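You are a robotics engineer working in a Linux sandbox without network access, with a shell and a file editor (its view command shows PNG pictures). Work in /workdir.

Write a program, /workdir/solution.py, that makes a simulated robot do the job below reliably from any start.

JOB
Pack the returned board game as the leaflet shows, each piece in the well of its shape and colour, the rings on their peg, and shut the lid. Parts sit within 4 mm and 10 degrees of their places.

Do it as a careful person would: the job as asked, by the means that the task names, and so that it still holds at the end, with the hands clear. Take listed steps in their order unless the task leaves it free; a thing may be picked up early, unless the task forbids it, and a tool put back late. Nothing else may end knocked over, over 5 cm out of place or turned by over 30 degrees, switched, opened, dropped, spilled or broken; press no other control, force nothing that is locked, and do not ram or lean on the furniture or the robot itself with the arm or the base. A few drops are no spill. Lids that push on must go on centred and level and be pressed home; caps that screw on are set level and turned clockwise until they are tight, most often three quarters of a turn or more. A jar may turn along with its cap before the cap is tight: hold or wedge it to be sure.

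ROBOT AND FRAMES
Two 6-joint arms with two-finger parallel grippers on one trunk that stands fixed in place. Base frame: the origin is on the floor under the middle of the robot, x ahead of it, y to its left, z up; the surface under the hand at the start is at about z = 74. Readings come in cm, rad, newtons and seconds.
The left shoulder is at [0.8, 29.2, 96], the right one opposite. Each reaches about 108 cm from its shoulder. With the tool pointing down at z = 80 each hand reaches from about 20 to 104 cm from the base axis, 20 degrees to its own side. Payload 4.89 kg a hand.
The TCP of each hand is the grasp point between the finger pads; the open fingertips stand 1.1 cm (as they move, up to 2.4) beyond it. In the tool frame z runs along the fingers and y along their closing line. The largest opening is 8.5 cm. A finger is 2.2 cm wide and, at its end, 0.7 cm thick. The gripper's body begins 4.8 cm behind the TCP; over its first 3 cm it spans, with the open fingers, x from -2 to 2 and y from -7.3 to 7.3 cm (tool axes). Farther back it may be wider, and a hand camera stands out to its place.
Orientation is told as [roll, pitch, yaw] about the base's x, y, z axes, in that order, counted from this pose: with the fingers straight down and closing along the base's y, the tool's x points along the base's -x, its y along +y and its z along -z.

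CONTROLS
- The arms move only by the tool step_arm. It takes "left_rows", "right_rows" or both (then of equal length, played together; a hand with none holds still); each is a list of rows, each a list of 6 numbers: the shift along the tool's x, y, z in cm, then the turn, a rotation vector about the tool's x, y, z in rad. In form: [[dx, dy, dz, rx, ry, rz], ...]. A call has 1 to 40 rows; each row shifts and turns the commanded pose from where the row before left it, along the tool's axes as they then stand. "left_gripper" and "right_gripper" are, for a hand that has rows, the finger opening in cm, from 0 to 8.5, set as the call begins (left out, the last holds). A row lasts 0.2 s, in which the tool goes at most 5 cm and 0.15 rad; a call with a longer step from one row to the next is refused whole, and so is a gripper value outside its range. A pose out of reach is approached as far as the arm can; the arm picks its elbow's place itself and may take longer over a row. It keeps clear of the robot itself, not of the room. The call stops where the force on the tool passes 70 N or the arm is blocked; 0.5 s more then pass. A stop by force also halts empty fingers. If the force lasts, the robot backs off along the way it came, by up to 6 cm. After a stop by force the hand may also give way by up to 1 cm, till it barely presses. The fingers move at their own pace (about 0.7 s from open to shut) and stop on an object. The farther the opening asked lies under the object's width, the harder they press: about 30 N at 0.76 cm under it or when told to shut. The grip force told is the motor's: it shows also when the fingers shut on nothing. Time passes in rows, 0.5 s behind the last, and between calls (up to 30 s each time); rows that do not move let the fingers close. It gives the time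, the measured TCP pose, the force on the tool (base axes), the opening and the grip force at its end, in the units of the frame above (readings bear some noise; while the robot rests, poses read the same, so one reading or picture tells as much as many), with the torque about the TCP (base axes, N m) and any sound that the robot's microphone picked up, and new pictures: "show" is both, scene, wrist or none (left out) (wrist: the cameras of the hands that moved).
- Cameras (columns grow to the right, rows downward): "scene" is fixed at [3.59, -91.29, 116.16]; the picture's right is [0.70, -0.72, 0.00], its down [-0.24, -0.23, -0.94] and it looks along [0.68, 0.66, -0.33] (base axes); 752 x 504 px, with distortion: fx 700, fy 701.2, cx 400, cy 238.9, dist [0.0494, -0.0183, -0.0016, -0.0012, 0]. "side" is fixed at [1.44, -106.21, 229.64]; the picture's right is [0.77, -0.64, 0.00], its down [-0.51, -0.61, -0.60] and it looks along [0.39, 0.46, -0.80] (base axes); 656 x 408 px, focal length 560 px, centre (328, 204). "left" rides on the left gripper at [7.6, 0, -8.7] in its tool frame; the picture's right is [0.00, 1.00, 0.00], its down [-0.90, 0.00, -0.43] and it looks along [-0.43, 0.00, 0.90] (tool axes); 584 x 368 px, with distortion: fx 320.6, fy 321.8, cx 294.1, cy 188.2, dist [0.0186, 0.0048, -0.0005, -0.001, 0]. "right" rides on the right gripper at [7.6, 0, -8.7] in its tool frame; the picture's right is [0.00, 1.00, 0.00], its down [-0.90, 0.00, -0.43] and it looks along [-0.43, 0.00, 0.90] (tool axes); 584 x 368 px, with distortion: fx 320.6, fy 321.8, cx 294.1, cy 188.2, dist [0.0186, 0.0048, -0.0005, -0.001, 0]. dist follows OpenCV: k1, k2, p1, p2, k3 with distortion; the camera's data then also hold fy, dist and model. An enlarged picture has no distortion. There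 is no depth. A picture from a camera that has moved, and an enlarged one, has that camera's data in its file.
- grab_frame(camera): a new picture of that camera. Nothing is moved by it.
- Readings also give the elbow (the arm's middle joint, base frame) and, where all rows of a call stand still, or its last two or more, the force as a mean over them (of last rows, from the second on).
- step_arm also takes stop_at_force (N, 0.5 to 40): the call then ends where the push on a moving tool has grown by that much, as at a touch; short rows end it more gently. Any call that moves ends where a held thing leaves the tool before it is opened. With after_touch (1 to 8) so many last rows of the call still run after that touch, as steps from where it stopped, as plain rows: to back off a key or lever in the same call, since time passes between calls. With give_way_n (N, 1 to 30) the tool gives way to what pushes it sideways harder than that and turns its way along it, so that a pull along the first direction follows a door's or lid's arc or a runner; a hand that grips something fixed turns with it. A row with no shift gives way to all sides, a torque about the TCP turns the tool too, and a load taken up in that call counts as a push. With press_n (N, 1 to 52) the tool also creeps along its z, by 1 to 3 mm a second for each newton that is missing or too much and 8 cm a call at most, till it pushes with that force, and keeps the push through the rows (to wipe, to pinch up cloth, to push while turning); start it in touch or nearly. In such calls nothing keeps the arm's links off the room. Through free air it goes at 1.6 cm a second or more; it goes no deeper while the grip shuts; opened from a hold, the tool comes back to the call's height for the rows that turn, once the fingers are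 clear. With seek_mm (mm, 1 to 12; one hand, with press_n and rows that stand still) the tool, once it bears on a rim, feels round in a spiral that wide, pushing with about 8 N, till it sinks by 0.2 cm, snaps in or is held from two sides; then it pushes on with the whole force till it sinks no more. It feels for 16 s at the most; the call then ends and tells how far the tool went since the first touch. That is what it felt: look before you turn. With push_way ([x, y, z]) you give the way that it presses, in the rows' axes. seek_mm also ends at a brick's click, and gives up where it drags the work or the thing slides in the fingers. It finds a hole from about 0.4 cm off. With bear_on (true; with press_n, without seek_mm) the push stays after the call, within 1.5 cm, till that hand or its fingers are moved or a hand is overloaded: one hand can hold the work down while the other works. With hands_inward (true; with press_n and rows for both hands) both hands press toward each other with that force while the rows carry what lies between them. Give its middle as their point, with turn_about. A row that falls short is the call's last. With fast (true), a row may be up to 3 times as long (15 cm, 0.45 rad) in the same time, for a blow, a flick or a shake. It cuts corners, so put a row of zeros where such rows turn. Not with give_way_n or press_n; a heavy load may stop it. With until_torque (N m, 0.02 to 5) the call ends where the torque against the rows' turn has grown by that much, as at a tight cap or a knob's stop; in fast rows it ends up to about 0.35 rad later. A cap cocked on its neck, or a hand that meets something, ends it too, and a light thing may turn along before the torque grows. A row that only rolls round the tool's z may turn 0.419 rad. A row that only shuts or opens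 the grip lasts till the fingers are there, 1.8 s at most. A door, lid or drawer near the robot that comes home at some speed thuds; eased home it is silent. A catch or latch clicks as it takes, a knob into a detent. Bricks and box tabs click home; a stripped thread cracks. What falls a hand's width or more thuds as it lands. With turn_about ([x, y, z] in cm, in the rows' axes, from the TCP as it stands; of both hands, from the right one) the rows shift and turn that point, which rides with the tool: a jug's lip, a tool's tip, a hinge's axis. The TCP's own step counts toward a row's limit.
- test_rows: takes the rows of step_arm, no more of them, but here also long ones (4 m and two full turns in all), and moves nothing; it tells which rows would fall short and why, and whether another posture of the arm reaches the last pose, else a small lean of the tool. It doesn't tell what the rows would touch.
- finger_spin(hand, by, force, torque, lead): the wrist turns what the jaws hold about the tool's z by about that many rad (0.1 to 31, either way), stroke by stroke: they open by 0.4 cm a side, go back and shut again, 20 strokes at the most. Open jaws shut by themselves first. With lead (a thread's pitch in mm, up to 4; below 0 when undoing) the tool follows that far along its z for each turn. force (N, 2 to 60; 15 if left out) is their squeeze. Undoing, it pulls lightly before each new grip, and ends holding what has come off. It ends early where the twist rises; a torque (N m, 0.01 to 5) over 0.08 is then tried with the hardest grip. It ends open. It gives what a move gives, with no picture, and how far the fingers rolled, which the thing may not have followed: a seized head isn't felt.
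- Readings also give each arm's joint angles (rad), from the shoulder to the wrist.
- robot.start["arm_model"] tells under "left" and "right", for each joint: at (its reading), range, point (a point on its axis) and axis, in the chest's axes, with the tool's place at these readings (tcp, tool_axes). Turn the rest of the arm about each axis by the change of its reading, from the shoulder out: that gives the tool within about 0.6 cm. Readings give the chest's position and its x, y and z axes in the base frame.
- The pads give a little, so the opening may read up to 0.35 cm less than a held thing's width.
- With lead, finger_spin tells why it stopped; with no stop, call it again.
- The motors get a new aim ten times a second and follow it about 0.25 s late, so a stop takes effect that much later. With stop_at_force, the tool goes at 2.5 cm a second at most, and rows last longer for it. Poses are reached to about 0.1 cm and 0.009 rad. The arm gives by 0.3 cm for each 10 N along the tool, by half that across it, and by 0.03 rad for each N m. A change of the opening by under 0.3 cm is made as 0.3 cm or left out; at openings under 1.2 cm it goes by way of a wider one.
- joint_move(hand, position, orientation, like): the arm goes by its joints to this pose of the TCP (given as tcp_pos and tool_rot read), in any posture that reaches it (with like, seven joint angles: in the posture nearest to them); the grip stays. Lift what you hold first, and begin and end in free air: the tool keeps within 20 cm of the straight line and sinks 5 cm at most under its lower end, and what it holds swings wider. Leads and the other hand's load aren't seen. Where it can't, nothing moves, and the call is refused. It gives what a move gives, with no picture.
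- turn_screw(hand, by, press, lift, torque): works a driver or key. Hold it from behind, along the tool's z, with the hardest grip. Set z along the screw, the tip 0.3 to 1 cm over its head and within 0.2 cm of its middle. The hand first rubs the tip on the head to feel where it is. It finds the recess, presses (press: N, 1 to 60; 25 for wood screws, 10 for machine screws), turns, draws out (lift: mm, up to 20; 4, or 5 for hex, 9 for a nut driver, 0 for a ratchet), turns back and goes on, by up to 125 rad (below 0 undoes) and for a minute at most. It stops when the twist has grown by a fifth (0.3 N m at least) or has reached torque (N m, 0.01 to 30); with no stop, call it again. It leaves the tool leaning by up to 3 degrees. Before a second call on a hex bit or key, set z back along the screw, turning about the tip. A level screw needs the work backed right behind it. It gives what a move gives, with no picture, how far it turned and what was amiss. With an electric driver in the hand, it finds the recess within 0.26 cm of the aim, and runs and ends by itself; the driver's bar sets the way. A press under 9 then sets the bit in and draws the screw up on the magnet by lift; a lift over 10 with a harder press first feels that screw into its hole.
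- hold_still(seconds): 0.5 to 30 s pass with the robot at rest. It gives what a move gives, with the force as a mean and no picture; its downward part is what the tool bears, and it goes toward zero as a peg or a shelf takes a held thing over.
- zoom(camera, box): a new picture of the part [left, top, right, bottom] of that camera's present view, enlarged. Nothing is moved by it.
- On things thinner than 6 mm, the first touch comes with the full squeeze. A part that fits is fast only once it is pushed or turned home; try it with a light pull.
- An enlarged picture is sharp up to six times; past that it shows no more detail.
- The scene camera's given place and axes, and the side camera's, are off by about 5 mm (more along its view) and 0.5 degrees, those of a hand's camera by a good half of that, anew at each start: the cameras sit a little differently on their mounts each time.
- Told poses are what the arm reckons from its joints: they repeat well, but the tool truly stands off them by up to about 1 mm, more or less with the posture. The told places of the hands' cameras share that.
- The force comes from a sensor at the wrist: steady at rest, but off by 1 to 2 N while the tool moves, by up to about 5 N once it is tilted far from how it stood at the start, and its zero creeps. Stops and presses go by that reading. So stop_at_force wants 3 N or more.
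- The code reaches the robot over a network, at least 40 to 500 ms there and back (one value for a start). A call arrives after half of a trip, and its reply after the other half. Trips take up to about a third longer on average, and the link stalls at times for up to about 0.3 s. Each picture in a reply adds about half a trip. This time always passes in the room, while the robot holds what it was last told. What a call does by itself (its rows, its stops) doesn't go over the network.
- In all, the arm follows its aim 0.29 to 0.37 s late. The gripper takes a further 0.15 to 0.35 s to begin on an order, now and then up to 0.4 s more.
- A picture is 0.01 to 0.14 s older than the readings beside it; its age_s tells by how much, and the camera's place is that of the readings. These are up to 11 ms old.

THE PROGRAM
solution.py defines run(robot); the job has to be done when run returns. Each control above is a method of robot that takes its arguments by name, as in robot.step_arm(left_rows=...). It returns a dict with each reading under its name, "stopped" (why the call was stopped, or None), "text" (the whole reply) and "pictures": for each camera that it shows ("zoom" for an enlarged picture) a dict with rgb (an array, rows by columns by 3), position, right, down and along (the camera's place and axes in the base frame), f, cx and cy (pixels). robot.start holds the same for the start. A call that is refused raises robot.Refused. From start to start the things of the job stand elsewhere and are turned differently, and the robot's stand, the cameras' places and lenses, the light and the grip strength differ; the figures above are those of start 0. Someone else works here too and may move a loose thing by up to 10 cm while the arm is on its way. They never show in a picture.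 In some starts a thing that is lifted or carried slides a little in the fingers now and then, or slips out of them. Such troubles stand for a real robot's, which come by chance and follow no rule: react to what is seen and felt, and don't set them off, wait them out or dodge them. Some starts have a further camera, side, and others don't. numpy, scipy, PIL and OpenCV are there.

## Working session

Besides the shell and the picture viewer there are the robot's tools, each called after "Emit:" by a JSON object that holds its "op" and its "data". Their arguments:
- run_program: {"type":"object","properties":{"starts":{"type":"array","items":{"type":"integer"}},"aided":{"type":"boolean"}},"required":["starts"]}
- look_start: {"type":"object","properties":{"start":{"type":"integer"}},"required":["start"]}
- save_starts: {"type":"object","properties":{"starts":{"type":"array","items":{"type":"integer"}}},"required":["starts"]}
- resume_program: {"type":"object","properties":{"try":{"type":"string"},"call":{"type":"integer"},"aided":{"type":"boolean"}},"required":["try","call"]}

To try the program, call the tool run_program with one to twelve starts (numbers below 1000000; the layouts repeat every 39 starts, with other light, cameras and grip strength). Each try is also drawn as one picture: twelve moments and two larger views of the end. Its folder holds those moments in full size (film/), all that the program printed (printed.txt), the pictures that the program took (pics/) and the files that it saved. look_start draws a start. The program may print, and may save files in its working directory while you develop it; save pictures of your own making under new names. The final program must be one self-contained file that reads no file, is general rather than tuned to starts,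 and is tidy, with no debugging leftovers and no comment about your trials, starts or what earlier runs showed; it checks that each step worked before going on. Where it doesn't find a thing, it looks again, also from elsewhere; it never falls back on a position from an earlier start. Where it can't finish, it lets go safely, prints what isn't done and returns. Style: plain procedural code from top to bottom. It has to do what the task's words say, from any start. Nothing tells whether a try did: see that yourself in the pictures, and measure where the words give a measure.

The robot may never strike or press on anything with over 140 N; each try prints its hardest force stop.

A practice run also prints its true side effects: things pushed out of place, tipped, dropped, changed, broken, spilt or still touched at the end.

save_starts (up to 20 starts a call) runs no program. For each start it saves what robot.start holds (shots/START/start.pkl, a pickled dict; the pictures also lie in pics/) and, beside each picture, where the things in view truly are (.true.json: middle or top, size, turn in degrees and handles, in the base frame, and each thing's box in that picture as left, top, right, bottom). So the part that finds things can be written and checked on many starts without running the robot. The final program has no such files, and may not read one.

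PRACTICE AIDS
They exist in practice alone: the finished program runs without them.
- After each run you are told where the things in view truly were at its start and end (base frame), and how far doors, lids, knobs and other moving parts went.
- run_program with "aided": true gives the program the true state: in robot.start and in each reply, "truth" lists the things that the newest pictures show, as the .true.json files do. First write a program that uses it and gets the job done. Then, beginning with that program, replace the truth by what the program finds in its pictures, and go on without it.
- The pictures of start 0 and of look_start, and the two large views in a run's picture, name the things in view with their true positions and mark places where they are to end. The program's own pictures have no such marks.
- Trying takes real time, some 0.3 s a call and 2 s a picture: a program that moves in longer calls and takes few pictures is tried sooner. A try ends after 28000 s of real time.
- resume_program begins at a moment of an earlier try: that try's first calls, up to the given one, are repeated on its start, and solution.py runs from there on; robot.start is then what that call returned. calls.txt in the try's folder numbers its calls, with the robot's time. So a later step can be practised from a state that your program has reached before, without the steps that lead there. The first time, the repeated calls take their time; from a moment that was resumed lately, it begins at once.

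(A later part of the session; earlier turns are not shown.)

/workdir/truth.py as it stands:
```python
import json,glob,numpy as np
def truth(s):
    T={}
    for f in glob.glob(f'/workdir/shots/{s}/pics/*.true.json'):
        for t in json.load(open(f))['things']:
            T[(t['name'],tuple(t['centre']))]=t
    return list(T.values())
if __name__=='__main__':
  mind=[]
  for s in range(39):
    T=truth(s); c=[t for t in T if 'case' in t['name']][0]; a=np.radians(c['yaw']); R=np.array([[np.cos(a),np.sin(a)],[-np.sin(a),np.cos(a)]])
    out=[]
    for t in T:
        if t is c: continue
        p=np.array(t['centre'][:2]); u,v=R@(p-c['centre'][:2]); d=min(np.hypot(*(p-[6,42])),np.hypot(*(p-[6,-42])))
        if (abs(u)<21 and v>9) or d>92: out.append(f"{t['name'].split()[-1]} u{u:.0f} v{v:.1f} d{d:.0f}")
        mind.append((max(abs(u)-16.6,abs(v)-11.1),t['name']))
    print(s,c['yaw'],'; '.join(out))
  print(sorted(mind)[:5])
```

```bash
cd /workdir; cat src/p6.py src/p7.py
```

```text
# ---------------------------------------------------------------- keeping track of things

def picture(hand):
    play_rows(hand, [tool(hand)], show="wrist")
    return view_of(state["reading"]["pictures"][hand], hand)


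def loose(place=None):
    """The known pieces that lie about, or those of them that belong in this place."""
    return [piece for piece in state["pieces"] if piece["place"] is None and "grasp" not in piece
            and (place is None or (piece["kind"], piece["colour"]) == (place["kind"], place["colour"]))]


def filled(place):
    return any(piece["place"] is place for piece in state["pieces"])


def places_for(piece):
    return [place for place in PLACES if not filled(place) and (piece["kind"], piece["colour"]) == (place["kind"], place["colour"])]


def forget(piece):
    """The piece is no longer where it was: the table round there has to be looked over again."""
    state["pieces"] = [kept for kept in state["pieces"] if kept is not piece]
    piece["score"] = 0
    state["last seen"][piece["colour"]] = middle_of(piece)
    state["unseen"] |= norm((state["cells"] - middle_of(piece))[:, :2], axis=1) < 14


def aligned(kind, T, like):
    """Of the poses that look the same as T, the one nearest to like."""
    ways = SHAPES[kind]["ways"]
    turn = inv(T) @ like
    yaw = np.arctan2(turn[1, 0] - turn[0, 1], turn[0, 0] + turn[1, 1])
    return T @ pose(turn=(yaw - (wrap(yaw, 2 * np.pi / ways) if ways < 24 else 0)) * UP)


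def plain(view, points):
    """At which of these points the view would show a piece whole and large enough."""
    eye = camera(view)[:3, 3]
    seen = (norm(points - eye, axis=1) < 54) & (unit(eye - points)[:, 2] > 0.45)
    seen[seen] = in_sight(view, points[seen], border=22) if seen.any() else False
    seen[seen] = ~hidden(eye, points[seen], view["screens"], 0.4)
    for bodies, slack in ((lid_bodies() + state["scenery"], 1.3), (case_bodies(WALLS), 0.5)):
        for chosen, more in ((seen & over_case(points), 0), (seen & ~over_case(points), slack)):
            seen[chosen] = ~hidden(eye, points[chosen], bodies, more)
    return seen


def coloured_share(view, piece):
    """How much of the spot where the piece should show has its colour."""
    corners = apply(piece["pose"], SHAPES[piece["kind"]]["coloured"][-1])
    points = (corners + corners.mean(0)) / 2
    return sample(np.float32(colours(view)[piece["colour"]]), project(view, points)[None]).mean()


def notice(view):
    """Bring what is known of the loose pieces up to date."""
    wanted = {place["colour"] for place in PLACES if not filled(place)}
    fresh = []
    for new in sorted((piece for colour in wanted for piece in sightings(view, colour, colour in state["last seen"])),
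                      key=lambda piece: -piece["score"]):
        near = [old for old in state["pieces"] if norm(middle_of(old) - middle_of(new)) < 2.4]
        if any(old is piece for old in near for piece in fresh) or any("grasp" in old for old in near):
            continue
        if not near:
            state["pieces"].append(new)
        elif new["score"] * new["scale"] > 0.6 * near[0]["score"] * near[0]["scale"]:
            near[0].update(new, pose=aligned(new["kind"], new["pose"], near[0]["pose"]))
        fresh.append(near[0] if near else new)
    for piece in loose():
        if (not any(piece is seen for seen in fresh) and standing(piece) and plain(view, middle_of(piece)[None])[0]
                and not hidden(camera(view)[:3, 3], middle_of(piece)[None], things(piece), 0.5)[0]
                and coloured_share(view, piece) < 0.25 and fit_piece([view], piece, (0.3, 0.3, 0, 0, 0, 0.15))[1] < 0.5):
            forget(piece)
    state["unseen"] &= ~plain(view, state["cells"])
    return fresh


def move_case(T):
    for piece in state["pieces"]:
        if piece["place"]:
            piece["pose"] = T @ inv(state["case"]) @ piece["pose"]
    state["case"] = T


def follow_case(view):
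    """Fit the case to the view. If the view shows that it is no longer about there, it counts as lost."""
    if len(case_marks(view, state["case"])) < 45:
        return
    T, _, support = refine([view], state["case"], case_marks, (0.3, 0.3, 0, 0, 0, 0.01), (0.5, 0.3, 0.2, 0.12))
    first = support  # DEV
    for x, y, yaw in grid((0, -1.2, 1.2), (0, -1.2, 1.2), (0, -0.07, 0.07)) if support < 0.6 else ():
        moved, _, share = refine([view], state["case"] @ pose((x, y, 0), yaw * UP), case_marks,
                                 (0.8, 0.8, 0, 0, 0, 0.05), (0.8, 0.5, 0.3, 0.2, 0.12))
        if share > max(0.55, support + 0.1):
            T, support = moved, share
    print("   case", len(case_marks(view, T)), round(support, 2), (T - state["case"])[:2, 3].round(2), round(first, 2))  # DEV
    state["case lost"] = support < 0.42
    if not state["case lost"]:
        move_case(T)


def imagined(hand, T):
    """The view that this hand's camera would have from this tool pose, with open fingers."""
    lens = state["robot"].start["pictures"][hand]
    return {"hand": hand, "lens": lens, "told": T @ EYE, "size": np.array(lens["rgb"].shape[1::-1]),
            "screens": [placed(body, T) for body in gripper(WIDEST)[0]]}


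def vantages(aim, points, distances=(28, 38, 48)):
    """Hands and tool poses from which the aim is in plain view; first those that also show most of the points."""
    leans = np.linspace(-0.8, 0.8, 5)
    turned = tools_at(grid([0], [0], [0], leans, leans, np.arange(8) * np.pi / 4))
    tools = np.concatenate([turned] * len(distances))
    tools[:, :3, 3] = aim - np.concatenate([turned[:, :3, :3] @ (EYE[:3, 3] + far * EYE[:3, 2]) for far in distances])
    points = np.vstack([aim, points])
    near = [body_of(piece) for piece in state["pieces"] if norm(middle_of(piece) - aim) < 7]
    found = []
    for hand in free_hands():
        ways = span(stances_of(hand, tool(hand)[None]), stances_of(hand, tools))
        clear = (clearance(hand, tools, WIDEST, obstacles(hand)) > 1.2) & (tools[:, 2, 3] > CARRY + 3)
        for T, way in zip(tools[clear], ways[clear]):
            eye, seen = apply(T, EYE[:3, 3]), plain(imagined(hand, T), points)
            if seen[0]:
                seen &= ~hidden(eye, points, near)
                found.append((seen.mean() * unit(eye - aim)[2] / (way + 150), hand, T))
    return [(hand, T) for _, hand, T in sorted(found, key=lambda entry: -entry[0])]


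def view_from(choices):
    """A picture from one of these vantages, or None."""
    for hand, T in choices[:15:5]:
        if go(hand, T, WIDEST):
            return picture(hand)
    return None


def close_views(aim, points, count, hands=HANDS, before=()):
    """So many pictures of the aim from near by, each from another side and with the hand turned another way."""
    choices = [(hand, T) for hand, T in vantages(aim, points, (24, 31)) if hand in hands]
    views = list(before)
    for _ in range(count):
        for view in views:
            ray = unit(camera(view)[:3, 3] - aim)
            choices = [(hand, T) for hand, T in choices if unit(apply(T, EYE[:3, 3]) - aim) @ ray < 0.93
                       and apart(T @ EYE, camera(view))[1] > 0.7]
        views += filter(None, [view_from(choices)])
    return views[len(before):]


def seek_case():
    """Find the case again from farther off."""
    aim = apply(state["case"], UP)
    views = list(filter(None, [view_from(vantages(aim, apply(state["case"], prism(INNER, 1)), (45,)))]))
    views += close_views(aim, apply(state["case"], prism(INNER, 1)), 2, before=views)
    old = state["case"]
    find_case(views)
    new, _, support = refine(views, state["case"], case_marks, ON_TABLE, (0.5, 0.3, 0.2, 0.12))
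    state["case"], state["case lost"] = old, False
    print("   sought", round(support, 2), (new - old)[:2, 3].round(2))  # DEV
    if support > 0.45:
        move_case(new)


def seats(place):
    """The poses in which a piece sits in this place."""
    ways = SHAPES[place["kind"]]["ways"]
    return [state["case"] @ place["pose"] @ pose(turn=2 * np.pi * n / ways * UP) for n in range(ways)]


def sits_in(place, T):
    """Whether a piece in this pose is home in the place."""
    error = inv(state["case"] @ place["pose"]) @ aligned(place["kind"], T, state["case"])
    length = np.ptp(SHAPES[place["kind"]]["outline"][:, 0])
    return (norm(error[:2, 3]) < 0.38 and abs(error[2, 3]) < 0.28 and norm(turn_of(error)) < 0.18
            and norm(error[2, :2]) < 0.55 / length)


def examine(kind, colour, aim, views=()):
    """Look round the aim from several sides for a piece that may lie any way, on the table or in the case.

    Tells whether it was found; then it is added to the known pieces.
    """
    piece = {"kind": kind, "colour": colour, "score": 0, "place": None, "scale": 99}
    views, aim = list(views), np.r_[aim[:2], TABLE + 2]
    for count, radius in ((3, 7), (2, 1.5)):
        views += close_views(aim, aim + prism(polygon(12, radius), -0.3, 0.7), count, before=views)
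        if not views:
            return False
        for view in views[-count:]:
            follow_case(view)
        fits = [locate(views, kind, colour, aim)]
        for place in places_for(piece):
            T, support = fit_piece(views, {"kind": kind, "pose": state["case"] @ place["pose"]}, IN_WELL)
            fits.append((T, 0.8 * support))
        piece["pose"], piece["score"] = T, score = max(fits, key=lambda fit: fit[1])
        print("   examine", kind, colour, len(views), [round(float(f[1]), 2) for f in fits], apply(inv(state["case"]), middle_of(piece)).round(1), round(np.degrees(np.arccos(min(1, T[2, 2])))))  # DEV
        if score < 0.35:
            break
        aim = middle_of(piece)
    if score < 0.45:
        return False
    for place in places_for(piece):
        if sits_in(place, T):
            piece.update(place=place, pose=state["case"] @ place["pose"])
    piece["scale"] = 10 if standing(piece) else 99
    state["pieces"].append(piece)
    return True


def examine_again(piece, views=()):
    forget(piece)
    return examine(piece["kind"], piece["colour"], middle_of(piece), views)


def search(place):
    """Look over the parts of the table that haven't been seen, till a piece for this place shows."""
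    cells = state["cells"]
    solids = state["scenery"] + case_bodies([solid(prism(OUTER, 0, WALL))])
    open_table = np.min([outside(body, cells) for body in solids], 0) > 1
    open_table &= ~hidden(cells.mean(0) + 999 * UP, cells, lid_bodies(), -2)
    start = state["last seen"].get(place["colour"], apply(state["case"], (0, 18, 0)))
    tried = np.zeros(len(cells), bool)
    for _ in range(16):
        points = cells[state["unseen"] & open_table & ~tried]
        if loose(place) or not len(points):
            break
        points = points[np.argsort(norm(points - start, axis=1))][:150]
        view = view_from(vantages(points[0], points))
        print("   search", place["kind"], points[0], len(points), view and view["hand"])  # DEV
        tried |= norm(cells - points[0], axis=1) < (4.5 if view else 7)
        if view:
            notice(view)
    return bool(loose(place))


def overview(shift):
    """Pictures of the whole table from high above, by both hands' cameras."""
    for hand in HANDS:
        glide(hand, shifted(tool(hand), UP * (112 - tool(hand)[2, 3])))
    glide("right", shifted(home("right"), 6 * UP))
    views = []
    for hand in HANDS:
        s = side(hand)
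        for stance in ([62, 4 * s, 112, 0, 0.1, 0], [84, 46 * s, 112, 0.1 * s, 0, -0.9 * s],
                       [66, 40 * s, 112, 0, -0.12, 0], [60, 38 * s, 112, 0, 0.1, 0]):
            glide(hand, shifted(tools_at(stance)[0], (-shift, -shift * s, 0)))
            views.append(picture(hand))
        state["tint"][hand] = table_tint(views[-4:])
        glide(hand, home(hand))
    return views


def survey():
    """Find the case, its lid, the other things and the pieces. Tells whether the case was found."""
    for shift in (0, 6, 3):
        views = overview(shift)
        if find_case(views) > 0.35:
            break
    else:
        return False
    for hand in HANDS:
        calibrate(hand, [view for view in views if view["hand"] == hand])
    state["lid"] = state["open"] = measure_lid(views, np.radians(np.arange(90, 131, 8)))[0]
    state["scenery"], state["top"] = find_scenery(views), find_top(views)
    cells = grid(np.arange(40, 135, 2), np.arange(-90, 90, 2), [TABLE + 1])
    state["cells"] = cells[outside(state["top"], cells) < -1]
    state["unseen"] = np.ones(len(state["cells"]), bool)
    for hand in HANDS:
        own = [view for view in views if view["hand"] == hand]
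        own += close_views(apply(state["case"], (0, -2, 1)), apply(state["case"], prism(INNER, 2)), 3, [hand])
        support = calibrate(hand, own)
        print("calibrated", hand, len(own), round(support, 2), state["mount"][hand][:3, 3].round(2))  # DEV
    for view in views:
        notice(view)
    return True


# ---------------------------------------------------------------- handling the pieces

def holding(hand):
    return state["reading"][hand + "_gripper_force"] > 6 and opening_of(hand) > 0.6


def feel(hand, goal, step, force=5):
    """Go straight to the goal in short rows, till the tool touches something. Tells whether the way was free."""
    a, b = stances_of(hand, np.array([tool(hand), goal]))
    return play_rows(hand, tools_at(np.linspace(a, b, int(span(a, b) / step) + 2)[1:]), stop_at_force=force)


def release(hand, opening):
    """Open the fingers, and rise to the height for carrying."""
    piece, state["load"][hand] = state["load"][hand], None
    del piece["grasp"]
    set_fingers(hand, opening)
    glide(hand, shifted(tool(hand), UP * max(0, CARRY - foot(piece, piece["pose"]))), 2)


def lose(hand):
    """The load has left the fingers: let it come to rest, and look where it went."""
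    piece = state["load"][hand]
    print(f"The {piece['colour']} {piece['kind']} slipped out of the fingers.")
    print("   at", piece["pose"][:3, 3].round(1), apply(inv(state["case"]), piece["pose"][:3, 3]).round(1), state["reading"]["time_s"])  # DEV
    release(hand, opening_of(hand) + SNUG)
    state["reading"] = state["robot"].hold_still(seconds=4)
    examine_again(piece, [picture(hand)])


def take(piece, plan):
    """Have a close look at the piece, and take it up if the plan still suits. Tells whether it was gripped."""
    hand, grasp, width, opening = plan["hand"], plan["grasp"], plan["width"], plan["opening"]
    kind, planned = piece["kind"], piece["pose"]
    if not go(hand, shifted(planned, plan["lift"]) @ grasp, opening):
        print("   no way", state["reading"]["stopped"])  # DEV
        return False
    view = picture(hand)
    seen = any(piece is fresh for fresh in notice(view)) and standing(piece)
    if piece["score"]:
        T, support = fit_piece([view], piece, (0.3, 0.3, 0, 0, 0, 0.15) if standing(piece) else (0.2, 0.2, 0.02, 0.02, 0.02, 0.05))
        print("   fit", round(support, 2), seen, round(apart(T, piece["pose"])[0], 2))  # DEV
        if support > 0.5:
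            piece["pose"] = T
        elif not seen and (standing(piece) or state["tries"] % 2):
            examine_again(piece, [view])
    shift, turn = apart(planned, piece["pose"])
    print("   take", hand, planned[:2, 3].round(1), round(piece["score"], 2), round(shift, 2), round(turn, 2), round(np.degrees(np.arccos(min(1, -tool(hand)[2, 2])))), round(plan["cost"], 1))  # DEV
    goal, above = piece["pose"] @ grasp, shifted(piece["pose"], plan["lift"]) @ grasp
    if (not piece["score"] or piece["kind"] != kind or shift > 1 or turn > 0.25
            or clearance(hand, goal[None], opening, obstacles(hand))[0] < -0.1):
        return False
    glide(hand, above)
    if feel(hand, shifted(goal, 1.8 * unit(plan["lift"])), 0.5) and feel(hand, goal, 0.3):
        if apart(tool(hand), goal)[0] > 0.15:
            print("   off", (tool(hand) - goal)[:3, 3].round(2), links(hand, goal[None])[1].round(1))  # DEV
            feel(hand, goal, 0.1)
        set_fingers(hand, width - 0.6)
    if not holding(hand) or abs(opening_of(hand) - width) > 0.35:
        print("   bad grip", str(state["reading"]["stopped"])[:30], state["reading"][hand + "_opening"], state["reading"][hand + "_gripper_force"], (tool(hand) - goal)[:3, 3].round(2))  # DEV
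        set_fingers(hand, opening)
        glide(hand, above)
        if not standing(piece) or state["tries"] > 1:
            examine_again(piece)
        return False
    piece["grasp"], state["load"][hand] = inv(piece["pose"]) @ tool(hand), piece
    glide(hand, above, 2)
    return True


def inspect_load(hand):
    """See how the load sits in the fingers, and where the case is."""
    piece, view = state["load"][hand], picture(hand)
    marks, centred = piece_marks(piece["kind"], lid_bodies()), inv(piece["grasp"])
    centred[1, 3] = 0
    best, _, support = refine([view], tool(hand) @ centred, marks, (0.2, 0.06, 0.02, 0, 0.005, 0.01),
                              (0.25, 0.15, 0.1), tool(hand))
    first = support  # DEV
    for sag, x, pitch in grid((0.3, 0.7, 0, 1.1, -0.4), (0, -0.4, 0.4), (0, -0.2, 0.2)) if support < 0.7 else ():
        start = shifted(tool(hand), -sag * UP) @ pose((x, 0, 0), (0, pitch, 0)) @ centred
        T, _, share = refine([view], start, marks, (0.2, 0.06, 0.15, 0, 0.06, 0.01), (0.25, 0.15, 0.1), tool(hand))
        share -= 0.8 * apart(T, tool(hand) @ centred)[1]
        if share > support + 0.08:
            best, support = T, share
    d = inv(tool(hand)) @ best @ inv(centred)  # DEV
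    print("   load", round(first, 2), round(support, 2), d[:3, 3].round(2), turn_of(d).round(2))  # DEV
    if support > 0.4:
        piece["pose"], piece["grasp"] = best, inv(best) @ tool(hand)
    follow_case(view)


def insert(hand, seat, attempt):
    """Lower the load into its well or onto the peg. Tells whether it is felt to be home; else it is raised again."""
    piece = state["load"][hand]
    grasp, ring = piece["grasp"], piece["kind"] == "ring"
    entry = (PEG_TOP if ring else RIM) - seat[2, 3]
    aside = 0.12 * polygon(3, 1)[attempt % 3] * (attempt > 1)
    deep_enough = entry - 0.8 if ring else 0.58 if attempt else 0.4

    def lower(height, step):
        goal = shifted(state["case"] @ seat, (*aside, height)) @ piece["grasp"]
        return feel(hand, goal, step, 4) and holding(hand)

    def error():
        return (inv(state["case"] @ seat) @ piece["pose"])[:3, 3]

    if lower(entry + 1.1, 0.5):
        inspect_load(hand)
        shift, turn = apart(grasp, piece["grasp"])
        if (shift < 0.6 and turn < 0.12 and not state["case lost"]
                and lower(entry + 0.6, 0.15) and lower(entry + 0.3, 0.15)):
            print("   entry", error().round(2))  # DEV
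            lower(-0.5, 0.15)
            for _ in range(3):
                if ring and holding(hand) and 0.45 < error()[2] < deep_enough:
                    lower(-0.5, 0.15)
            print("   down", str(state["reading"]["stopped"])[:17], error().round(2))  # DEV
            if holding(hand) and error()[2] < deep_enough and norm(error()[:2]) < 0.7:
                return True
    if holding(hand):
        glide(hand, raised(piece, piece["pose"]) @ piece["grasp"], 2)
    return False


def check_seat(piece, views):
    """Make sure that the piece is in its place; if the views don't show it so, have a closer look."""
    T, support = fit_piece(views, piece, IN_WELL * ([1, 1, 0.2, 0.3, 0.3, 1] if len(views) == 1 else 1))
    print("   seated", round(support, 2), (inv(piece["pose"]) @ T)[:3, 3].round(2))  # DEV
    if support < 0.55 or not sits_in(piece["place"], T):
        examine_again(piece, views)


def deliver(plan, place):
    """Carry the load to the plan's goal, which is its place or a spot on the table, and set it down there."""
    hand = plan["hand"]
    piece = state["load"][hand]
    homeward = sits_in(place, plan["goal"])
    for attempt in range(9):
        if holding(hand):
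            go(hand, raised(piece, plan["goal"]) @ piece["grasp"])
        if not holding(hand):
            return lose(hand)
        inspect_load(hand)
        held = [{**plan, "grasp": piece["grasp"], "lift": 0 * UP, "cost": 0}]
        again = transfer(piece, held, seats(place) if homeward else [plan["goal"]])
        homeward = homeward and again is not None and attempt < 5 and not state["case lost"]
        if not (again and (homeward or not over_case(again["goal"][:3, 3]))):
            again = relay(piece, held, place) or relay(piece, held, None)
            if not again:
                break
        plan = again
        above = raised(piece, plan["goal"]) @ piece["grasp"]
        if apart(above, tool(hand))[0] > 4 or apart(above, tool(hand))[1] > 0.4 or not glide(hand, above):
            continue
        if not homeward:
            feel(hand, shifted(plan["goal"], UP) @ piece["grasp"], 0.5)
            feel(hand, shifted(plan["goal"], -1.5 * UP) @ piece["grasp"], 0.15, 4)
            if not holding(hand):
                return lose(hand)
            print("   relayed", piece["pose"][:3, 3].round(1), round(plan["goal"][2, 2], 1))  # DEV
            piece["pose"], piece["scale"] = plan["goal"], 1 if upright(plan["goal"]) else 99
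            return release(hand, plan["width"] + SNUG)
        seat = inv(state["case"]) @ plan["goal"]
        if insert(hand, seat, attempt):
            piece["place"], piece["pose"] = place, state["case"] @ seat
            release(hand, plan["width"] + SNUG)
            view = picture(hand)
            follow_case(view)
            return check_seat(piece, [view])
    print("STUCK")  # DEV
    feel(hand, shifted(tool(hand), (TABLE - foot(piece, piece["pose"])) * UP), 0.3, 4)
    release(hand, plan["width"] + SNUG)
    return examine_again(piece)


def best_plan(place):
    """A piece for this place, and the plan to put it there or else on a handier spot."""
    options = [(piece, picks(piece)) for piece in loose(place)]
    plans = [(piece, transfer(piece, ways, seats(place))) for piece, ways in options]
    if not any(plan for _, plan in plans):
        plans = [(piece, relay(piece, ways, place)) for piece, ways in options]
    return min((pair for pair in plans if pair[1]), default=(None, None),
               key=lambda pair: pair[1]["cost"] - 10 * min(pair[0]["score"], 0.6))
```

```bash
cd /workdir; cat src/p8.py src/p9.py; cat dev.py
```

```text
# ---------------------------------------------------------------- the lid

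CAGE, AJAR = 7.0, 0.2


def cage(hold, angle, depth=2.0):
    """The tool pose with an end of the lid loosely between the fingers, which reach so deep past its farther edge.

    A hold is the end, the distance from the hinge, the tool's lean and its swing, and the way round of the fingers.
    """
    end, along, lean, swing, flip = hold
    lid = lid_pose(angle)
    z = (state["case"] @ pose(turn=swing * UP))[:3, 0] * -end * np.sin(lean) - UP * np.cos(lean)
    inward = unit(z - lid[:3, 1] * (z @ lid[:3, 1]))
    y = -end * np.cross(inward, lid[:3, 1])
    sine, cosine = -inward @ lid[:3, 2], y @ lid[:3, 2]
    tips = apply(lid, (end * OUTER[2, 0], -along, LID_TOP * (sine < 0))) + depth * inward
    tips += y * np.copysign(LID_TOP + depth * abs(sine), sine) / cosine / 2
    return frame(flip * y, z, tips - tip(CAGE) * z)


def lid_holds():
    """The hands and holds that can lead the open lid down till it is ajar, the best first."""
    holds = grid((-1, 1), (19.5, 16, 12), (0.96, 0.8), (0, -0.35, 0.35, -0.7, 0.7), (-1, 1))
    found = []
    for hand in HANDS:
        gaps = clearance(hand, np.array([cage(hold, state["open"], -3) for hold in holds]), CAGE, obstacles(hand))
        plays, yaws = [], []
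        for angle in np.linspace(state["open"], AJAR, 10):
            tools = np.array([cage(hold, angle) for hold in holds])
            gaps = np.minimum(gaps, supposing({"lid": angle}, lambda: clearance(hand, tools, CAGE, obstacles(hand))))
            plays.append(links(hand, tools)[1])
            yaws.append(stances_of(hand, tools)[:, 5])
        costs = -0.3 * holds[:, 1] - 5 * holds[:, 2] + 2 * abs(holds[:, 3]) - 0.5 * np.min(plays, 0).clip(max=6)
        good = (gaps > 0.15) & (abs(np.diff(yaws, axis=0)).max(0) < 1)
        found += [(cost, hand, hold) for cost, hold in zip(costs[good], holds[good])]
    return [(hand, hold) for _, hand, hold in sorted(found, key=lambda entry: entry[0])]


def swing_lid(hand, hold, start, end):
    shares = (1 - np.cos(np.linspace(0, np.pi, 39))) / 2
    return play_rows(hand, [cage(hold, start + (end - start) * share) for share in shares[1:]], stop_at_force=18)


def lower_lid(hand, hold):
    """Take the open lid between the fingers and lead it down till it is ajar. Tells whether it is seen to be so."""
    if not go(hand, cage(hold, state["lid"], -3), CAGE):
        return False
    if not feel(hand, cage(hold, state["lid"]), 0.5, 8):
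        let_go_of_lid(hand)
        return False
    if swing_lid(hand, hold, state["lid"], AJAR):
        view = picture(hand)
        support = measure_lid([view], [AJAR - 0.04])[1]
        inside = refine([view], state["case"], case_marks, (0.3, 0.3, 0, 0, 0, 0.01), (0.5, 0.3, 0.2, 0.12))[2]
        print("   ajar", round(support, 2), round(inside, 2))  # DEV
        if support > inside:
            state["lid"], state["lid holders"] = AJAR, {hand: tool(hand)}
            return True
    raise_lid(hand, hold)
    return False


def raise_lid(hand, hold):
    """Lead the lid back till it rests open, and let go of it."""
    now = min(np.arange(AJAR, state["open"], 0.01), key=lambda angle: apart(cage(hold, angle), tool(hand))[0])
    state["lid holders"] = {hand: tool(hand)}
    go(other(hand), home(other(hand)))
    swing_lid(hand, hold, now, state["open"])
    let_go_of_lid(hand)


def let_go_of_lid(hand):
    """Draw the fingers off the open lid, and see where it and the case stand."""
    glide(hand, tool(hand) @ pose(-6 * UP))
    state["lid"], state["lid holders"] = state["open"], {}
    views = close_views(apply(state["case"], (0, 5, 2)), apply(lid_pose(state["open"]), LID), 1)
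    for view in views:
        follow_case(view)
    angle, support = measure_lid(views, state["open"] - np.array([0, 0.1, 0.2]))
    print("   raised", round(np.degrees(angle), 1), round(np.degrees(state["open"]), 1), round(support, 2))  # DEV
    if support > 0.5 and not state["case lost"]:
        state["lid"] = angle


def clear_behind(place):
    """One hand holds the lid low, while the other brings out what the open lid hides or bars."""
    behind = state["cells"][state["unseen"] & (norm(state["cells"] - apply(state["case"], (0, 19, 1)), axis=1) < 24)
                            & (apply(inv(state["case"]), state["cells"])[:, 1] > 14)]
    stuck = [piece for piece in loose() if not picks(piece)]
    if any(over_case(middle_of(piece)) for piece in loose(place)):
        return False
    best = 0, None, None
    for hand, hold in {(hand, *hold[[0, 3, 4]]): (hand, hold) for hand, hold in lid_holds()[::-1]}.values():
        scene = {"lid": AJAR, "lid holders": {hand: cage(hold, AJAR)}}
        merit = sum(supposing(scene, lambda: min(len(picks(piece)), 30) ** 0.3) * (5 if piece["kind"] == place["kind"] else 1)
                    for piece in stuck)
        if not loose(place) and len(behind):
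            merit += 5 * supposing(scene, lambda: min(len(vantages(behind.mean(0), behind)), 30) ** 0.3)
        best = max(best, (merit * (1 + hold[1] / 200), hand, hold), key=lambda entry: entry[0])
    _, hand, hold = best
    print("   behind", len(stuck), len(behind), best)  # DEV
    if not hand or not lower_lid(hand, hold):
        return False
    view = view_from(vantages(behind.mean(0), behind)) if len(behind) else None
    if view:
        notice(view)
    for _ in range(10):
        search(place)
        stuck = supposing({"lid": state["open"], "lid holders": {}}, lambda: [piece for piece in loose() if not picks(piece)])
        plans = ((piece, wanted, relay(piece, picks(piece), wanted)) for piece in stuck for wanted in places_for(piece)[:1])
        piece, wanted, plan = next((entry for entry in plans if entry[2]), (None, None, None))
        if not plan:
            break
        if take(piece, plan):
            deliver(plan, wanted)
    raise_lid(hand, hold)
    return True


def ease_home(hand, hold):
    """Slide the lower fingertip down past the wall's edge, so that it bears the lid till the gap has closed."""
    end, along, _, _, flip = hold
    T = cage(hold, AJAR)
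    ends = apply(inv(T) @ lid_pose(0), [(end * OUTER[2, 0], -along + aside, 0) for aside in (-5, 5)])
    edge = np.array([ends[0] + (ends[1] - ends[0]) * (x - ends[0, 0]) / (ends[1] - ends[0])[0] for x in (-1.1, 1.1)])
    _, y, z = edge[edge[:, 2].argmin()] + 0.2 * UP
    last = T @ pose((0, y + flip * (CAGE / 2 - 0.6), z - tip(CAGE)))
    return (feel(hand, T @ pose((z - tip(CAGE)) * UP), 0.2, 12) and feel(hand, last, 0.1, 12)
            and glide(hand, last @ pose(-4 * UP)))


def lid_is_shut():
    """Touch the lid near its front edge, and tell by the height whether it is shut."""
    tools = tools_at([[*apply(state["case"], (x, y, WALL + LID_TOP + tip(0) + 2)), 0, 0, yaw]
                      for y in (-8, -2) for x in (0, -11, 11) for yaw in (0, np.pi / 2)])
    choices = [(hand, T) for hand in HANDS for T in tools[clearance(hand, tools, 0, obstacles(hand)) > 1]]
    for hand, T in sorted(choices, key=lambda choice: apart(tool(choice[0]), home(choice[0]))[0] < 2)[:3]:
        if go(hand, shifted(T, 3 * UP), 0):
            feel(hand, shifted(T, -2.6 * UP), 0.2, 4)
            gap = tool(hand)[2, 3] - (T[2, 3] - 2)
            print("   gap", gap)  # DEV
            glide(hand, shifted(T, 6 * UP))
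            return abs(gap) < 0.4
    return False


def shut_lid():
    for attempt in range(4):
        if state["case lost"]:
            seek_case()
        holds = lid_holds()
        if not holds:
            break
        hand, hold = holds[4 * attempt % len(holds)]
        print("   lid", hand, hold)  # DEV
        if lower_lid(hand, hold):
            state["lid"], state["lid holders"] = 0.0, {}
            ease_home(hand, hold)
            return lid_is_shut()
        print("LID failed", state["reading"]["stopped"])  # DEV
    return False


# ---------------------------------------------------------------- the job

def look_closer(place):
    pieces = loose(place)
    for piece in pieces:
        examine_again(piece)
    return bool(pieces)


def look_in_case(place):
    return not loose(place) and any(examine(place["kind"], place["colour"], apply(state["case"], (x, 0, 0)))
                                    for x in (-8, 8))


def look_everywhere(place):
    state["unseen"][:] = True
    state["last seen"].setdefault(place["colour"], state["case"][:3, 3])
    return not loose(place)


def pack(place):
    """Bring a piece into this place. Where none is found or none can be brought, try the remedies in turn."""
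    print(place["colour"], place["kind"], state["reading"]["time_s"])  # DEV
    remedies = [clear_behind, look_closer, look_in_case, look_everywhere] * 2
    for state["tries"] in range(14):
        if state["case lost"]:
            seek_case()
        if filled(place) or not remedies:
            break
        piece, plan = best_plan(place) if search(place) else (None, None)
        if plan and take(piece, plan):
            deliver(plan, place)
        if not plan:
            print("   no plan", [(piece["pose"][:2, 3].round(), round(piece["score"], 2)) for piece in loose(place)])  # DEV
        while not plan and remedies and not remedies.pop(0)(place):
            pass


def check_case():
    """Look at the packed case from several sides, and make sure of every piece in it."""
    views = close_views(apply(state["case"], (0, 0, 5)), apply(state["case"], prism(grown(INNER, -3), 3)), 3)
    for view in views:
        follow_case(view)
    for piece in [piece for piece in state["pieces"] if piece["place"]]:
        covered = sum(len(piece_marks(piece["kind"], things(piece))(view, piece["pose"])) for view in views) < 25
        if not covered:
            check_seat(piece, views)


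def run(robot):
    state.update(robot=robot, reading=robot.start, pieces=[], scenery=[], tint={}, lid=np.radians(115), tries=0,
                 mount={hand: np.eye(4) for hand in HANDS}, load=dict.fromkeys(HANDS), dice=np.random.default_rng(0))
    state.update({"lid holders": {}, "last seen": {}, "case lost": False})
    if not survey():
        print("Not done: the case was not found.")
        return
    print(len(state["pieces"]), "pieces")  # DEV
    for place in PLACES:
        pack(place)
    check_case()
    for place in PLACES:
        if not filled(place):
            pack(place)
    missing = [place for place in PLACES if not filled(place)]
    for place in missing:
        print(f"Not done: the {place['colour']} {place['kind']} is not in its place.")
    if missing or not shut_lid():
        print("Not done: the lid is not shut.")
    for hand in HANDS:
        go(hand, home(hand))


# ---- development recorder
import pickle as _pickle, traceback as _tb, time as _time, builtins as _b
_run = run
BUDGET = 1000
_out = open("dev.txt", "w")
def print(*a):
    text = " ".join(str(x) for x in a)
    _out.write(text + "\n"); _out.flush()
    if text[:1].isupper(): _b.print(text)
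class _Recorder:
    def __init__(s, robot): s._r = robot; s.start = robot.start; s.Refused = robot.Refused; s.t0 = _time.time(); s.log = []; s.states = {}
    def __getattr__(s, name):
        f = getattr(s._r, name)
        def call(**k):
            if len(s.log) > BUDGET or _time.time() - s.t0 > BUDGET * 2.6: raise RuntimeError("budget")
            r = f(**k); q = dict(r)
            if "heard" in r["text"]: _out.write(f"  <call {len(s.log)}: {[x for x in r['text'].splitlines() if 'heard' in x]}>\n")
            if r.get("stopped") and "as much as was asked" not in r["stopped"]: _out.write(f"  <call {len(s.log)}: {r['stopped'][:90]}>\n")
            if q.get("pictures"):
                q["pictures"] = {c: {a: (cv2.imencode(".png", b)[1] if a == "rgb" else b) for a, b in p.items()} for c, p in q["pictures"].items()}
                _out.write(f"  [picture at call {len(s.log)}, t {r.get('time_s')}]\n")
                s.states[len(s.log)] = _pickle.dumps({a: b for a, b in state.items() if a not in ("robot", "reading", "fits")})
            s.log.append((name, k, q)); return r
        return call
def run(robot):
    r = _Recorder(robot); t = _time.time()
    try: _run(r)
    except Exception: print("CRASH", "budget" if "budget" in _tb.format_exc()[-30:] else _tb.format_exc()[-700:])
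    print("Took", round(_time.time() - t), "s real,", len(r.log), "calls")
    _pickle.dump((robot.start, r.log), open("log.pkl", "wb")); _pickle.dump(r.states, open("states.pkl", "wb"))

DROP = DROPS
_deliver, _dropped = deliver, set()
def deliver(plan, place):
    rng = np.random.default_rng(int(state["case"][0, 3] * 1000) + len(state["robot"].log))
    hand = plan["hand"]; piece = state["load"][hand]
    if id(place) not in _dropped and sits_in(place, plan["goal"]) and holding(hand):
        _dropped.add(id(place))
        if rng.random() < DROP:
            for _ in range(8):
                goal = shifted(raised(piece, plan["goal"]) @ piece["grasp"], (*rng.normal(size=2) * 2.5, 0))
                if over_case(goal[:3, 3]) and clearance(hand, goal[None], 4.0, obstacles(hand, piece))[0] > 0.5:
                    go(hand, goal); print("   TESTDROP"); set_fingers(hand, plan["width"] + 1.0); break
    return _deliver(plan, place)
```

```bash
cd /workdir; sed -n 70,100p src/p4a.py; cat off.py; cat odd.py; cat see.py; ls runs | tail -30
```

```text
    if "masks" not in view:
        rgb = view["rgb"] / state["tint"][view["hand"]]
        hue, purity, light = cv2.split(cv2.cvtColor(rgb, cv2.COLOR_RGB2HSV))
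        masks = {name: ((hue - low) % 360 < high - low) & (purity > np.where(light > 0.8, pale, dark)) & (light > 0.08)
                 for name, (low, high, pale, dark) in HUES.items()}
        masks["table"] = (abs(hue - 52) < 25) & (purity > 0.1) & (purity < 0.47 - 0.13 * light) & (light > 0.12)
        masks["grey"] = (purity < 0.13) | (abs(hue - 52) < 35) & (purity < 0.3)
        masks["lit table"] = masks["table"] & (light > 0.72)
        light = light * (cv2.blur(np.float32(masks["table"]), (61, 61)) + 0.01) / (
            cv2.blur(light * masks["table"], (61, 61)) + 0.01)
        masks["pale"] = (purity < 0.11) & (light > 0.7)
        masks["white"] = (purity < 0.13) & (light > 1.14)
        masks["black"] = (light < 0.78) & (purity < 0.25) & (0.92 * rgb[..., :2].max(2) < rgb[..., 2] + 0.005)
        view["masks"] = masks
    return view["masks"]


def edge_offsets(view, spots, normals, reach, signs):
    """How far along the normals the nearest strong edges lie, and how strong they are.

    A sign other than zero tells on which side the edge is lighter.
    """
    steps = np.arange(-reach - 1, reach + 1.01, 0.5)
    lines = spots[:, None] + steps[:, None] * normals[:, None]
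    profile = sum(sample(view["rgb"], lines + aside * normals[:, None, ::-1] * [-1, 1]) for aside in (-1.5, 0, 1.5)) / 3
    change, steps = profile[:, 2:] - profile[:, :-2], steps[2:-2]
    slope = np.where(signs[:, None] == 0, norm(change, axis=2), (change.sum(2) * signs[:, None] / 1.73).clip(0))
    before, here, after = slope[:, :-2], slope[:, 1:-1], slope[:, 2:]
    merit = np.where((here >= before) & (here > after), here * np.exp(-(steps / reach) ** 2), 0)
    best = np.arange(len(spots)), merit.argmax(1)
    shift = 0.25 * (before - after)[best] / np.minimum((before - 2 * here + after)[best], -1e-6)
import sys,glob,time
from logs import *
from mont import mont
from truth import truth
for f in sorted(glob.glob('/workdir/src/p*.py')): exec(compile(open(f).read(),f,'exec'))
np.set_printoptions(precision=2,suppress=True,linewidth=200)
KIND={'die':'die','pack':'card pack','boat':'boat','timer':'sand timer','ring':'ring','tile':'island'}
def true_pieces(s):
    out=[]
    for t in truth(s%39):
        w=t['name'].split(); T=pose([*t['centre'][:2],74],[0,0,np.radians(t['yaw'])])
        if w[-1]=='case': case=T; continue
        k=KIND[w[-1]]; out.append(dict(kind=k,colour={'ring':'orange','island':'green','sand timer':'black'}.get(k,w[0]),pose=T))
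    return case,out
def survey_views(d):
    state.update(mount={h:np.eye(4) for h in HANDS},scenery=[],pieces=[]); state['lid holders']={}; V=[]
    for c,p,r in pics(d):
        state['reading']=r; V.append(view_of(p,c))
    state['tint']={h:table_tint([v for v in V if v['hand']==h]) for h in HANDS}
    return V
S12=[1, 2, 6, 7, 9, 11, 17, 23, 30, 33, 34, 38]
def draw_body(im,v,b,col=(255,0,255),k=1):
    h=cv2.convexHull(np.float32(project(v,b['corners']))); cv2.polylines(im,[np.int32(((h+.5)*k-.5)*16)],True,col,1,cv2.LINE_AA,4)
def draw_pts(im,v,Q,col=(0,0,255),k=1):
    for q in project(v,Q): cv2.circle(im,tuple(np.int32(((q+.5)*k-.5)*16)),14,col,-1,cv2.LINE_AA,4)
def bgr(v,k=1): return cv2.resize(np.ascontiguousarray(v['lens']['rgb'][...,::-1]),None,fx=k,fy=k,interpolation=cv2.INTER_CUBIC)
class _R: pass
def restore(d,call,cache={}):
    if d not in cache: cache[d]=load(d),pickle.load(open(f'/workdir/runs/{d}/states.pkl','rb'))
    (start,log),S=cache[d]; state.clear(); state.update(pickle.loads(S[call])); r=log[call][2]; state['reading']=r; state.setdefault('lid holders',{}); state.setdefault('tries',0); state.setdefault('dice',np.random.default_rng(0))
    state['robot']=_R(); state['robot'].start=start
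    for p in state['pieces']:
        if p['place']: p['place']=[q for q in PLACES if np.allclose(q['pose'],p['place']['pose'])][0]
    h=list(r['pictures'])[0]; return view_of(r['pictures'][h],h)
def drawn(v,k=2,case=True):
    im=bgr(v,k)
    if case and 'case' in state:
        m=case_marks(v,state['case'])
        if len(m): draw_pts(im,v,apply(state['case'],m[:,:3]),(0,255,255),k)
    for p in state['pieces']:
        m=piece_marks(p['kind'],[])(v,p['pose'])
        if len(m): draw_pts(im,v,apply(p['pose'],m[:,:3]),(255,0,255),k)
    return im
import sys,re,os,glob
for d in sorted(x.split('/')[-1] for a in sys.argv[1:] for x in glob.glob(f'runs/{a}')+glob.glob(f'runs/{a}_*')):
    print('==',d); head='';pic='';n=0;prev=None; on=not os.environ.get('FROM')
    for l in open(f'runs/{d}/dev.txt'):
        l=l.rstrip().replace('np.float64','').replace('stopped in row','r').replace('array','')
        m=re.match(r'  \[picture at call (\d+)',l)
        if m: pic=m[1]; on=on or int(pic)>=int(os.environ['FROM']); continue
        if re.match(r'(white|purple|teal|red|blue|green|yellow|black|orange) ',l): head=l; continue
        w=l.replace('[',' ').replace(']',' ').split()
        if not on or not w or w[0].startswith(('left_','right_','Took')): continue
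        if os.environ.get('SKIP') and re.search(os.environ['SKIP'],l): continue
        try:
          if not os.environ.get('ALL'):
            if w[0]=='case' and float(w[2])>0.5 and max(abs(float(w[3])),abs(float(w[4])))<0.3: continue
            if w[0]=='load' and float(w[2])>0.55 and max(abs(float(x)) for x in w[3:6])<0.3: continue
            if w[0]=='take' and float(w[4])>0.45 and float(w[5])<1 and float(w[-1])<7: continue
            if w[0]=='fit' and float(w[1])>0.5: continue
            if w[0]=='off' and max(abs(float(x)) for x in w[1:4])<0.25: continue
            if w[0]=='entry' and max(abs(float(x)) for x in w[1:3])<0.12: continue
            if w[0]=='down' and abs(float(w[-1]))<0.3: continue
            if w[0]=='seated' and float(w[1])>0.55 and max(abs(float(w[2])),abs(float(w[3])))<0.28: continue
            if w[0]=='calibrated' and float(w[3])>0.85: continue
            if w[0]=='lid' or w[0]=='gap' and abs(float(w[1]))<0.25 or l=='19 pieces': continue
        except Exception: pass
        if l==prev: continue
        prev=l
        print(f'{pic:>4}',re.sub(r' +',' ',l.strip())[:130],'#'+head if head else ''); n+=1; head=''
        if n>int(os.environ.get('N',40)): break
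exec(open('off.py').read())
d=sys.argv[1]; ims=[]
for c in sys.argv[2:]:
    v=restore(d,int(c)); im=drawn(v) ; cv2.putText(im,c,(5,25),0,1,(0,0,255),2); ims.append(im)
mont(ims,'v/a.png',2 if len(ims)<5 else 3,(700 if len(ims)<5 else 520) if len(ims)>1 else None)
008_start6
008_start7
008_start9
009_start0
010_start0
011_start0
012_start0
013_start1
013_start10
013_start2
013_start5
013_start7
013_start8
014_start1
014_start2
014_start3
014_start4
014_start5
014_start6
014_start7
014_start8
015_start2
016_start12
016_start13
016_start14
016_start15
016_start16
016_start19
016_start20
016_start9
```

```bash
cd /workdir; export OMP_NUM_THREADS=1; N=200 SKIP='picture|heard' python3 odd.py 016_start9 | cut -c1-170 | head -120
```

```text
== 016_start9
  48 down r 4 [ 0.02 -0.07 1.03] #white die 135.3
  57 down r 4 [ 0.04 -0.04 1.03] 
  66 load 0.65 1.04 [-0.16 0.08 0.3 ] [-0. -0.01 0. ] 
  66 down r 7 [-0.06 -0.1 0.58] 
  75 TESTDROP #white die 209.1
  75 The white die slipped out of the fingers. 
  75 at [69.3 4.7 80.2] [ 9. -9.4 6.2] 240.9 
  92 examine die white 4 [0.77, 0.53] [ 9.3 -9.2 1.7] 25 
  98 examine die white 6 [0.7, 0.46] [ 9.4 -9.4 1.8] 36 
 100 <call 107: r 4 (left hand): the held thing left the tool; the commanded pose is now the > 
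 100 The white die slipped out of the fingers. 
 100 at [68.3 0.8 81.7] [10.4 -5.7 7.7] 324.5 
 117 examine die white 4 [0.77, 0.43] [ 9. -8. 1.8] 35 
 122 examine die white 6 [0.74, 0.39] [ 8.9 -8.1 1.5] 15 
 134 load 0.7 0.95 [-0.5 0.03 0.75] [-0. -0.03 -0. ] 
 140 down r 11 [-0.03 -0.09 -0.33] 
 146 seated 0.63 [-0.33 -0.27 0. ] 
 152 examine die white 4 [0.64, 0.41] [14.1 -7.7 2. ] 42 
 156 examine die white 6 [0.61, 0.42] [14.4 -8.1 1.8] 48 
 156 no plan [(([64., 3.]), (0.61))] 
 162 examine die white 3 [0.59, 0.45] [14.8 -6.3 2.6] 31 
 166 examine die white 5 [0.56, 0.46] [14.5 -7.3 1.8] 53 
 168 fit 0.23 False 0.18 
 168 take left [63.3 1.8] 0.56 0.0 0.0 32 10.2 
 168 bad grip None 2.03 1.7 [ 0.1 -0.07 0.14] 
 180 examine die white 3 [0.63, 0.59] [14.1 1.4 1.8] 32 
 186 examine die white 5 [0.51, 0.58] [11.5 -7.2 1.7] 2 
 207 TESTDROP #teal card pack 618.1
 207 The teal card pack slipped out of the fingers. 
 207 at [81. 0.8 80.3] [-2.3 -4.6 6.3] 658.7 
 228 examine card pack teal 4 [0.66, 0.25] [-2.3 -6.8 2.1] 89 
 234 examine card pack teal 6 [0.63, 0.27] [-2.2 -6.9 2.1] 89 
 236 take left [80.9 0.9] 0.63 0.06 0.02 40 8.5 
 315 <call 321: r 9 (right hand): the held thing left the tool; the commanded pose is now the> #yellow boat 913.6
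 315 TESTDROP 
 315 The yellow boat slipped out of the fingers. 
 315 at [ 69.2 -40.4 83.5] [13.2 35.5 9.5] 940.7 
 333 examine boat yellow 4 [0.68, 0.0] [ 5.1 36.4 1.3] 0 
 337 examine boat yellow 6 [0.67, 0.0] [ 5.1 36.4 1.3] 0 
 349 load 0.92 0.92 [0.35 0.08 0.01] [-0. 0. 0.] 
 420 <call 426: r 6 (right hand): the held thing left the tool; the commanded pose is now the> #orange ring 1189.2
 420 The orange ring slipped out of the fingers. 
 420 at [ 73.7 -57.4 82.6] [10.5 52.6 8.6] 1217.9 
 437 examine ring orange 4 [1.04, 0.0] [ 4.2 53.7 0.5] 0 
 441 examine ring orange 6 [1.05, 0.0] [ 4.2 53.7 0.5] 0 
 443 <call 449: r 18 (right hand): the held thing left the tool; the commanded pose is now th> 
 443 The orange ring slipped out of the fingers. 
 443 at [ 67.4 -30.3 104.2] [14.1 25. 30.2] 1286.4 
 459 examine ring orange 4 [0.99, 0.62] [21.3 13.4 0.2] 180 
 465 examine ring orange 6 [0.99, 0.49] [21.3 13.6 0.5] 0 
 469 <call 474: r 7 (right hand): the held thing left the tool; the commanded pose is now the> 
 469 The orange ring slipped out of the fingers. 
 469 at [ 59.1 -19.4 80.1] [21.3 13.6 6.1] 1349.0 
 486 examine ring orange 4 [1.04, 0.47] [21.5 13.7 0.5] 0 
 494 examine ring orange 6 [1.03, 0.54] [21.6 13.7 0.2] 180 
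 494 no plan [(([ 59., -20.]), (1.03))] 
 494 behind 1 185 (0, None, None) 
 502 examine ring orange 3 [1.05, 0.54] [21.5 13.6 0.5] 0 
 506 examine ring orange 5 [1.02, 0.5] [21.5 13.6 0.2] 180 
 506 no plan [(([ 59., -20.]), (1.02))] 
 506 behind 2 287 ((3.0446747483527186), 'left', ([ 1. , 19.5 , 0.96, 0.35, 1. ])) 
 512 ajar 0.69 0.31 
 523 relayed [ 58.1 -28. 74. ] 1.0 
 534 raised 114.7 114.7 0.0 
 534 no plan [(([ 59., -20.]), (1.02))] 
 541 examine ring orange 3 [1.07, 0.47] [21.6 13.8 0.5] 0 
 546 examine ring orange 5 [1.03, 0.54] [21.6 13.8 0.5] 0 
 555 load 0.53 0.75 [ 0.06 0.11 -0.41] [-0. 0.02 0. ] 
 558 down r 5 [ 0.03 -0.01 1.9 ] 
 564 load 0.33 0.88 [-0.45 0.09 0.41] [-0. 0.15 0. ] 
 576 TESTDROP #green island 1669.2
 576 The green island slipped out of the fingers. 
 576 at [89.6 -7.4 80.2] [-10.2 4.5 6.2] 1701.3 
 593 examine island green 4 [0.8, 0.3, 0.38, 0.35] [-9.4 4.6 2. ] 20 
 598 examine island green 6 [0.79, 0.31, 0.34, 0.33] [-9.4 4.6 2. ] 21 
 701 TESTDROP #green beacon 1986.2
 701 The green beacon slipped out of the fingers. 
 701 at [ 77.6 -13.1 80.2] [2.2 9. 6.2] 2023.0 
 722 examine beacon green 4 [0.88, 0.36] [7.3 7.3 2.5] 61 
 726 examine beacon green 6 [0.88, 0.36] [7.3 7.3 2.5] 61 
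 748 TESTDROP #yellow beacon 2130.0
 748 The yellow beacon slipped out of the fingers. 
 748 at [ 71.5 -13.4 80.3] [8.3 8.8 6.3] 2171.3 
 767 examine beacon yellow 4 [0.66, 0.37] [14.7 8.2 1.6] 91 
 771 examine beacon yellow 6 [0.68, 0.33] [14.7 8.1 1.7] 90 
 771 no plan [(([ 65., -11.]), (0.68))] 
 777 examine beacon yellow 3 [0.7, 0.35] [14.7 8.2 1.7] 89 
 782 examine beacon yellow 5 [0.71, 0.35] [14.7 8.1 1.6] 90 
 782 no plan [(([ 65., -11.]), (0.71))] 
 789 examine beacon yellow 3 [0.71, 0.41] [14.7 8.1 1.5] 88 
 793 examine beacon yellow 5 [0.68, 0.36] [14.7 8.2 1.6] 90 
 793 no plan [(([ 65., -11.]), (0.68))] 
 800 seated 0.84 [-0.01 0.31 -0.07] 
 800 no plan [(([ 65., -11.]), (0.68))] #yellow beacon 2328.1
 806 examine beacon yellow 3 [0.67, 0.39] [14.7 8.1 1.6] 90 
 811 examine beacon yellow 5 [0.61, 0.36] [14.6 8.1 1.6] 103 
 811 no plan [(([ 65., -11.]), (0.61))] 
 817 examine beacon yellow 3 [0.71, 0.33] [14.7 8.1 1.6] 89 
 821 examine beacon yellow 5 [0.68, 0.35] [14.7 8.2 1.6] 90 
 821 no plan [(([ 65., -11.]), (0.68))] 
 821 Not done: the yellow beacon is not in its place. 
 821 Not done: the lid is not shut. 
```

```bash
cd /workdir; ls runs/016_start9 runs/016_start9/film; cat runs/016_start9/printed.txt | tail -30
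```

```text
runs/016_start9:
calls.txt
dev.txt
film
film.png
log.pkl
pics
printed.txt
solution.py
states.pkl

runs/016_start9/film:
00_0s.png
01_52s.png
02_118s.png
03_223s.png
04_351s.png
05_554s.png
06_813s.png
07_1006s.png
08_1240s.png
09_1606s.png
10_1977s.png
11_2409s.png
The white die slipped out of the fingers.
The white die slipped out of the fingers.
The teal card pack slipped out of the fingers.
The yellow boat slipped out of the fingers.
The orange ring slipped out of the fingers.
The orange ring slipped out of the fingers.
The orange ring slipped out of the fingers.
The green island slipped out of the fingers.
The green beacon slipped out of the fingers.
The yellow beacon slipped out of the fingers.
Not done: the yellow beacon is not in its place.
Not done: the lid is not shut.
Took 1931 s real, 826 calls
```

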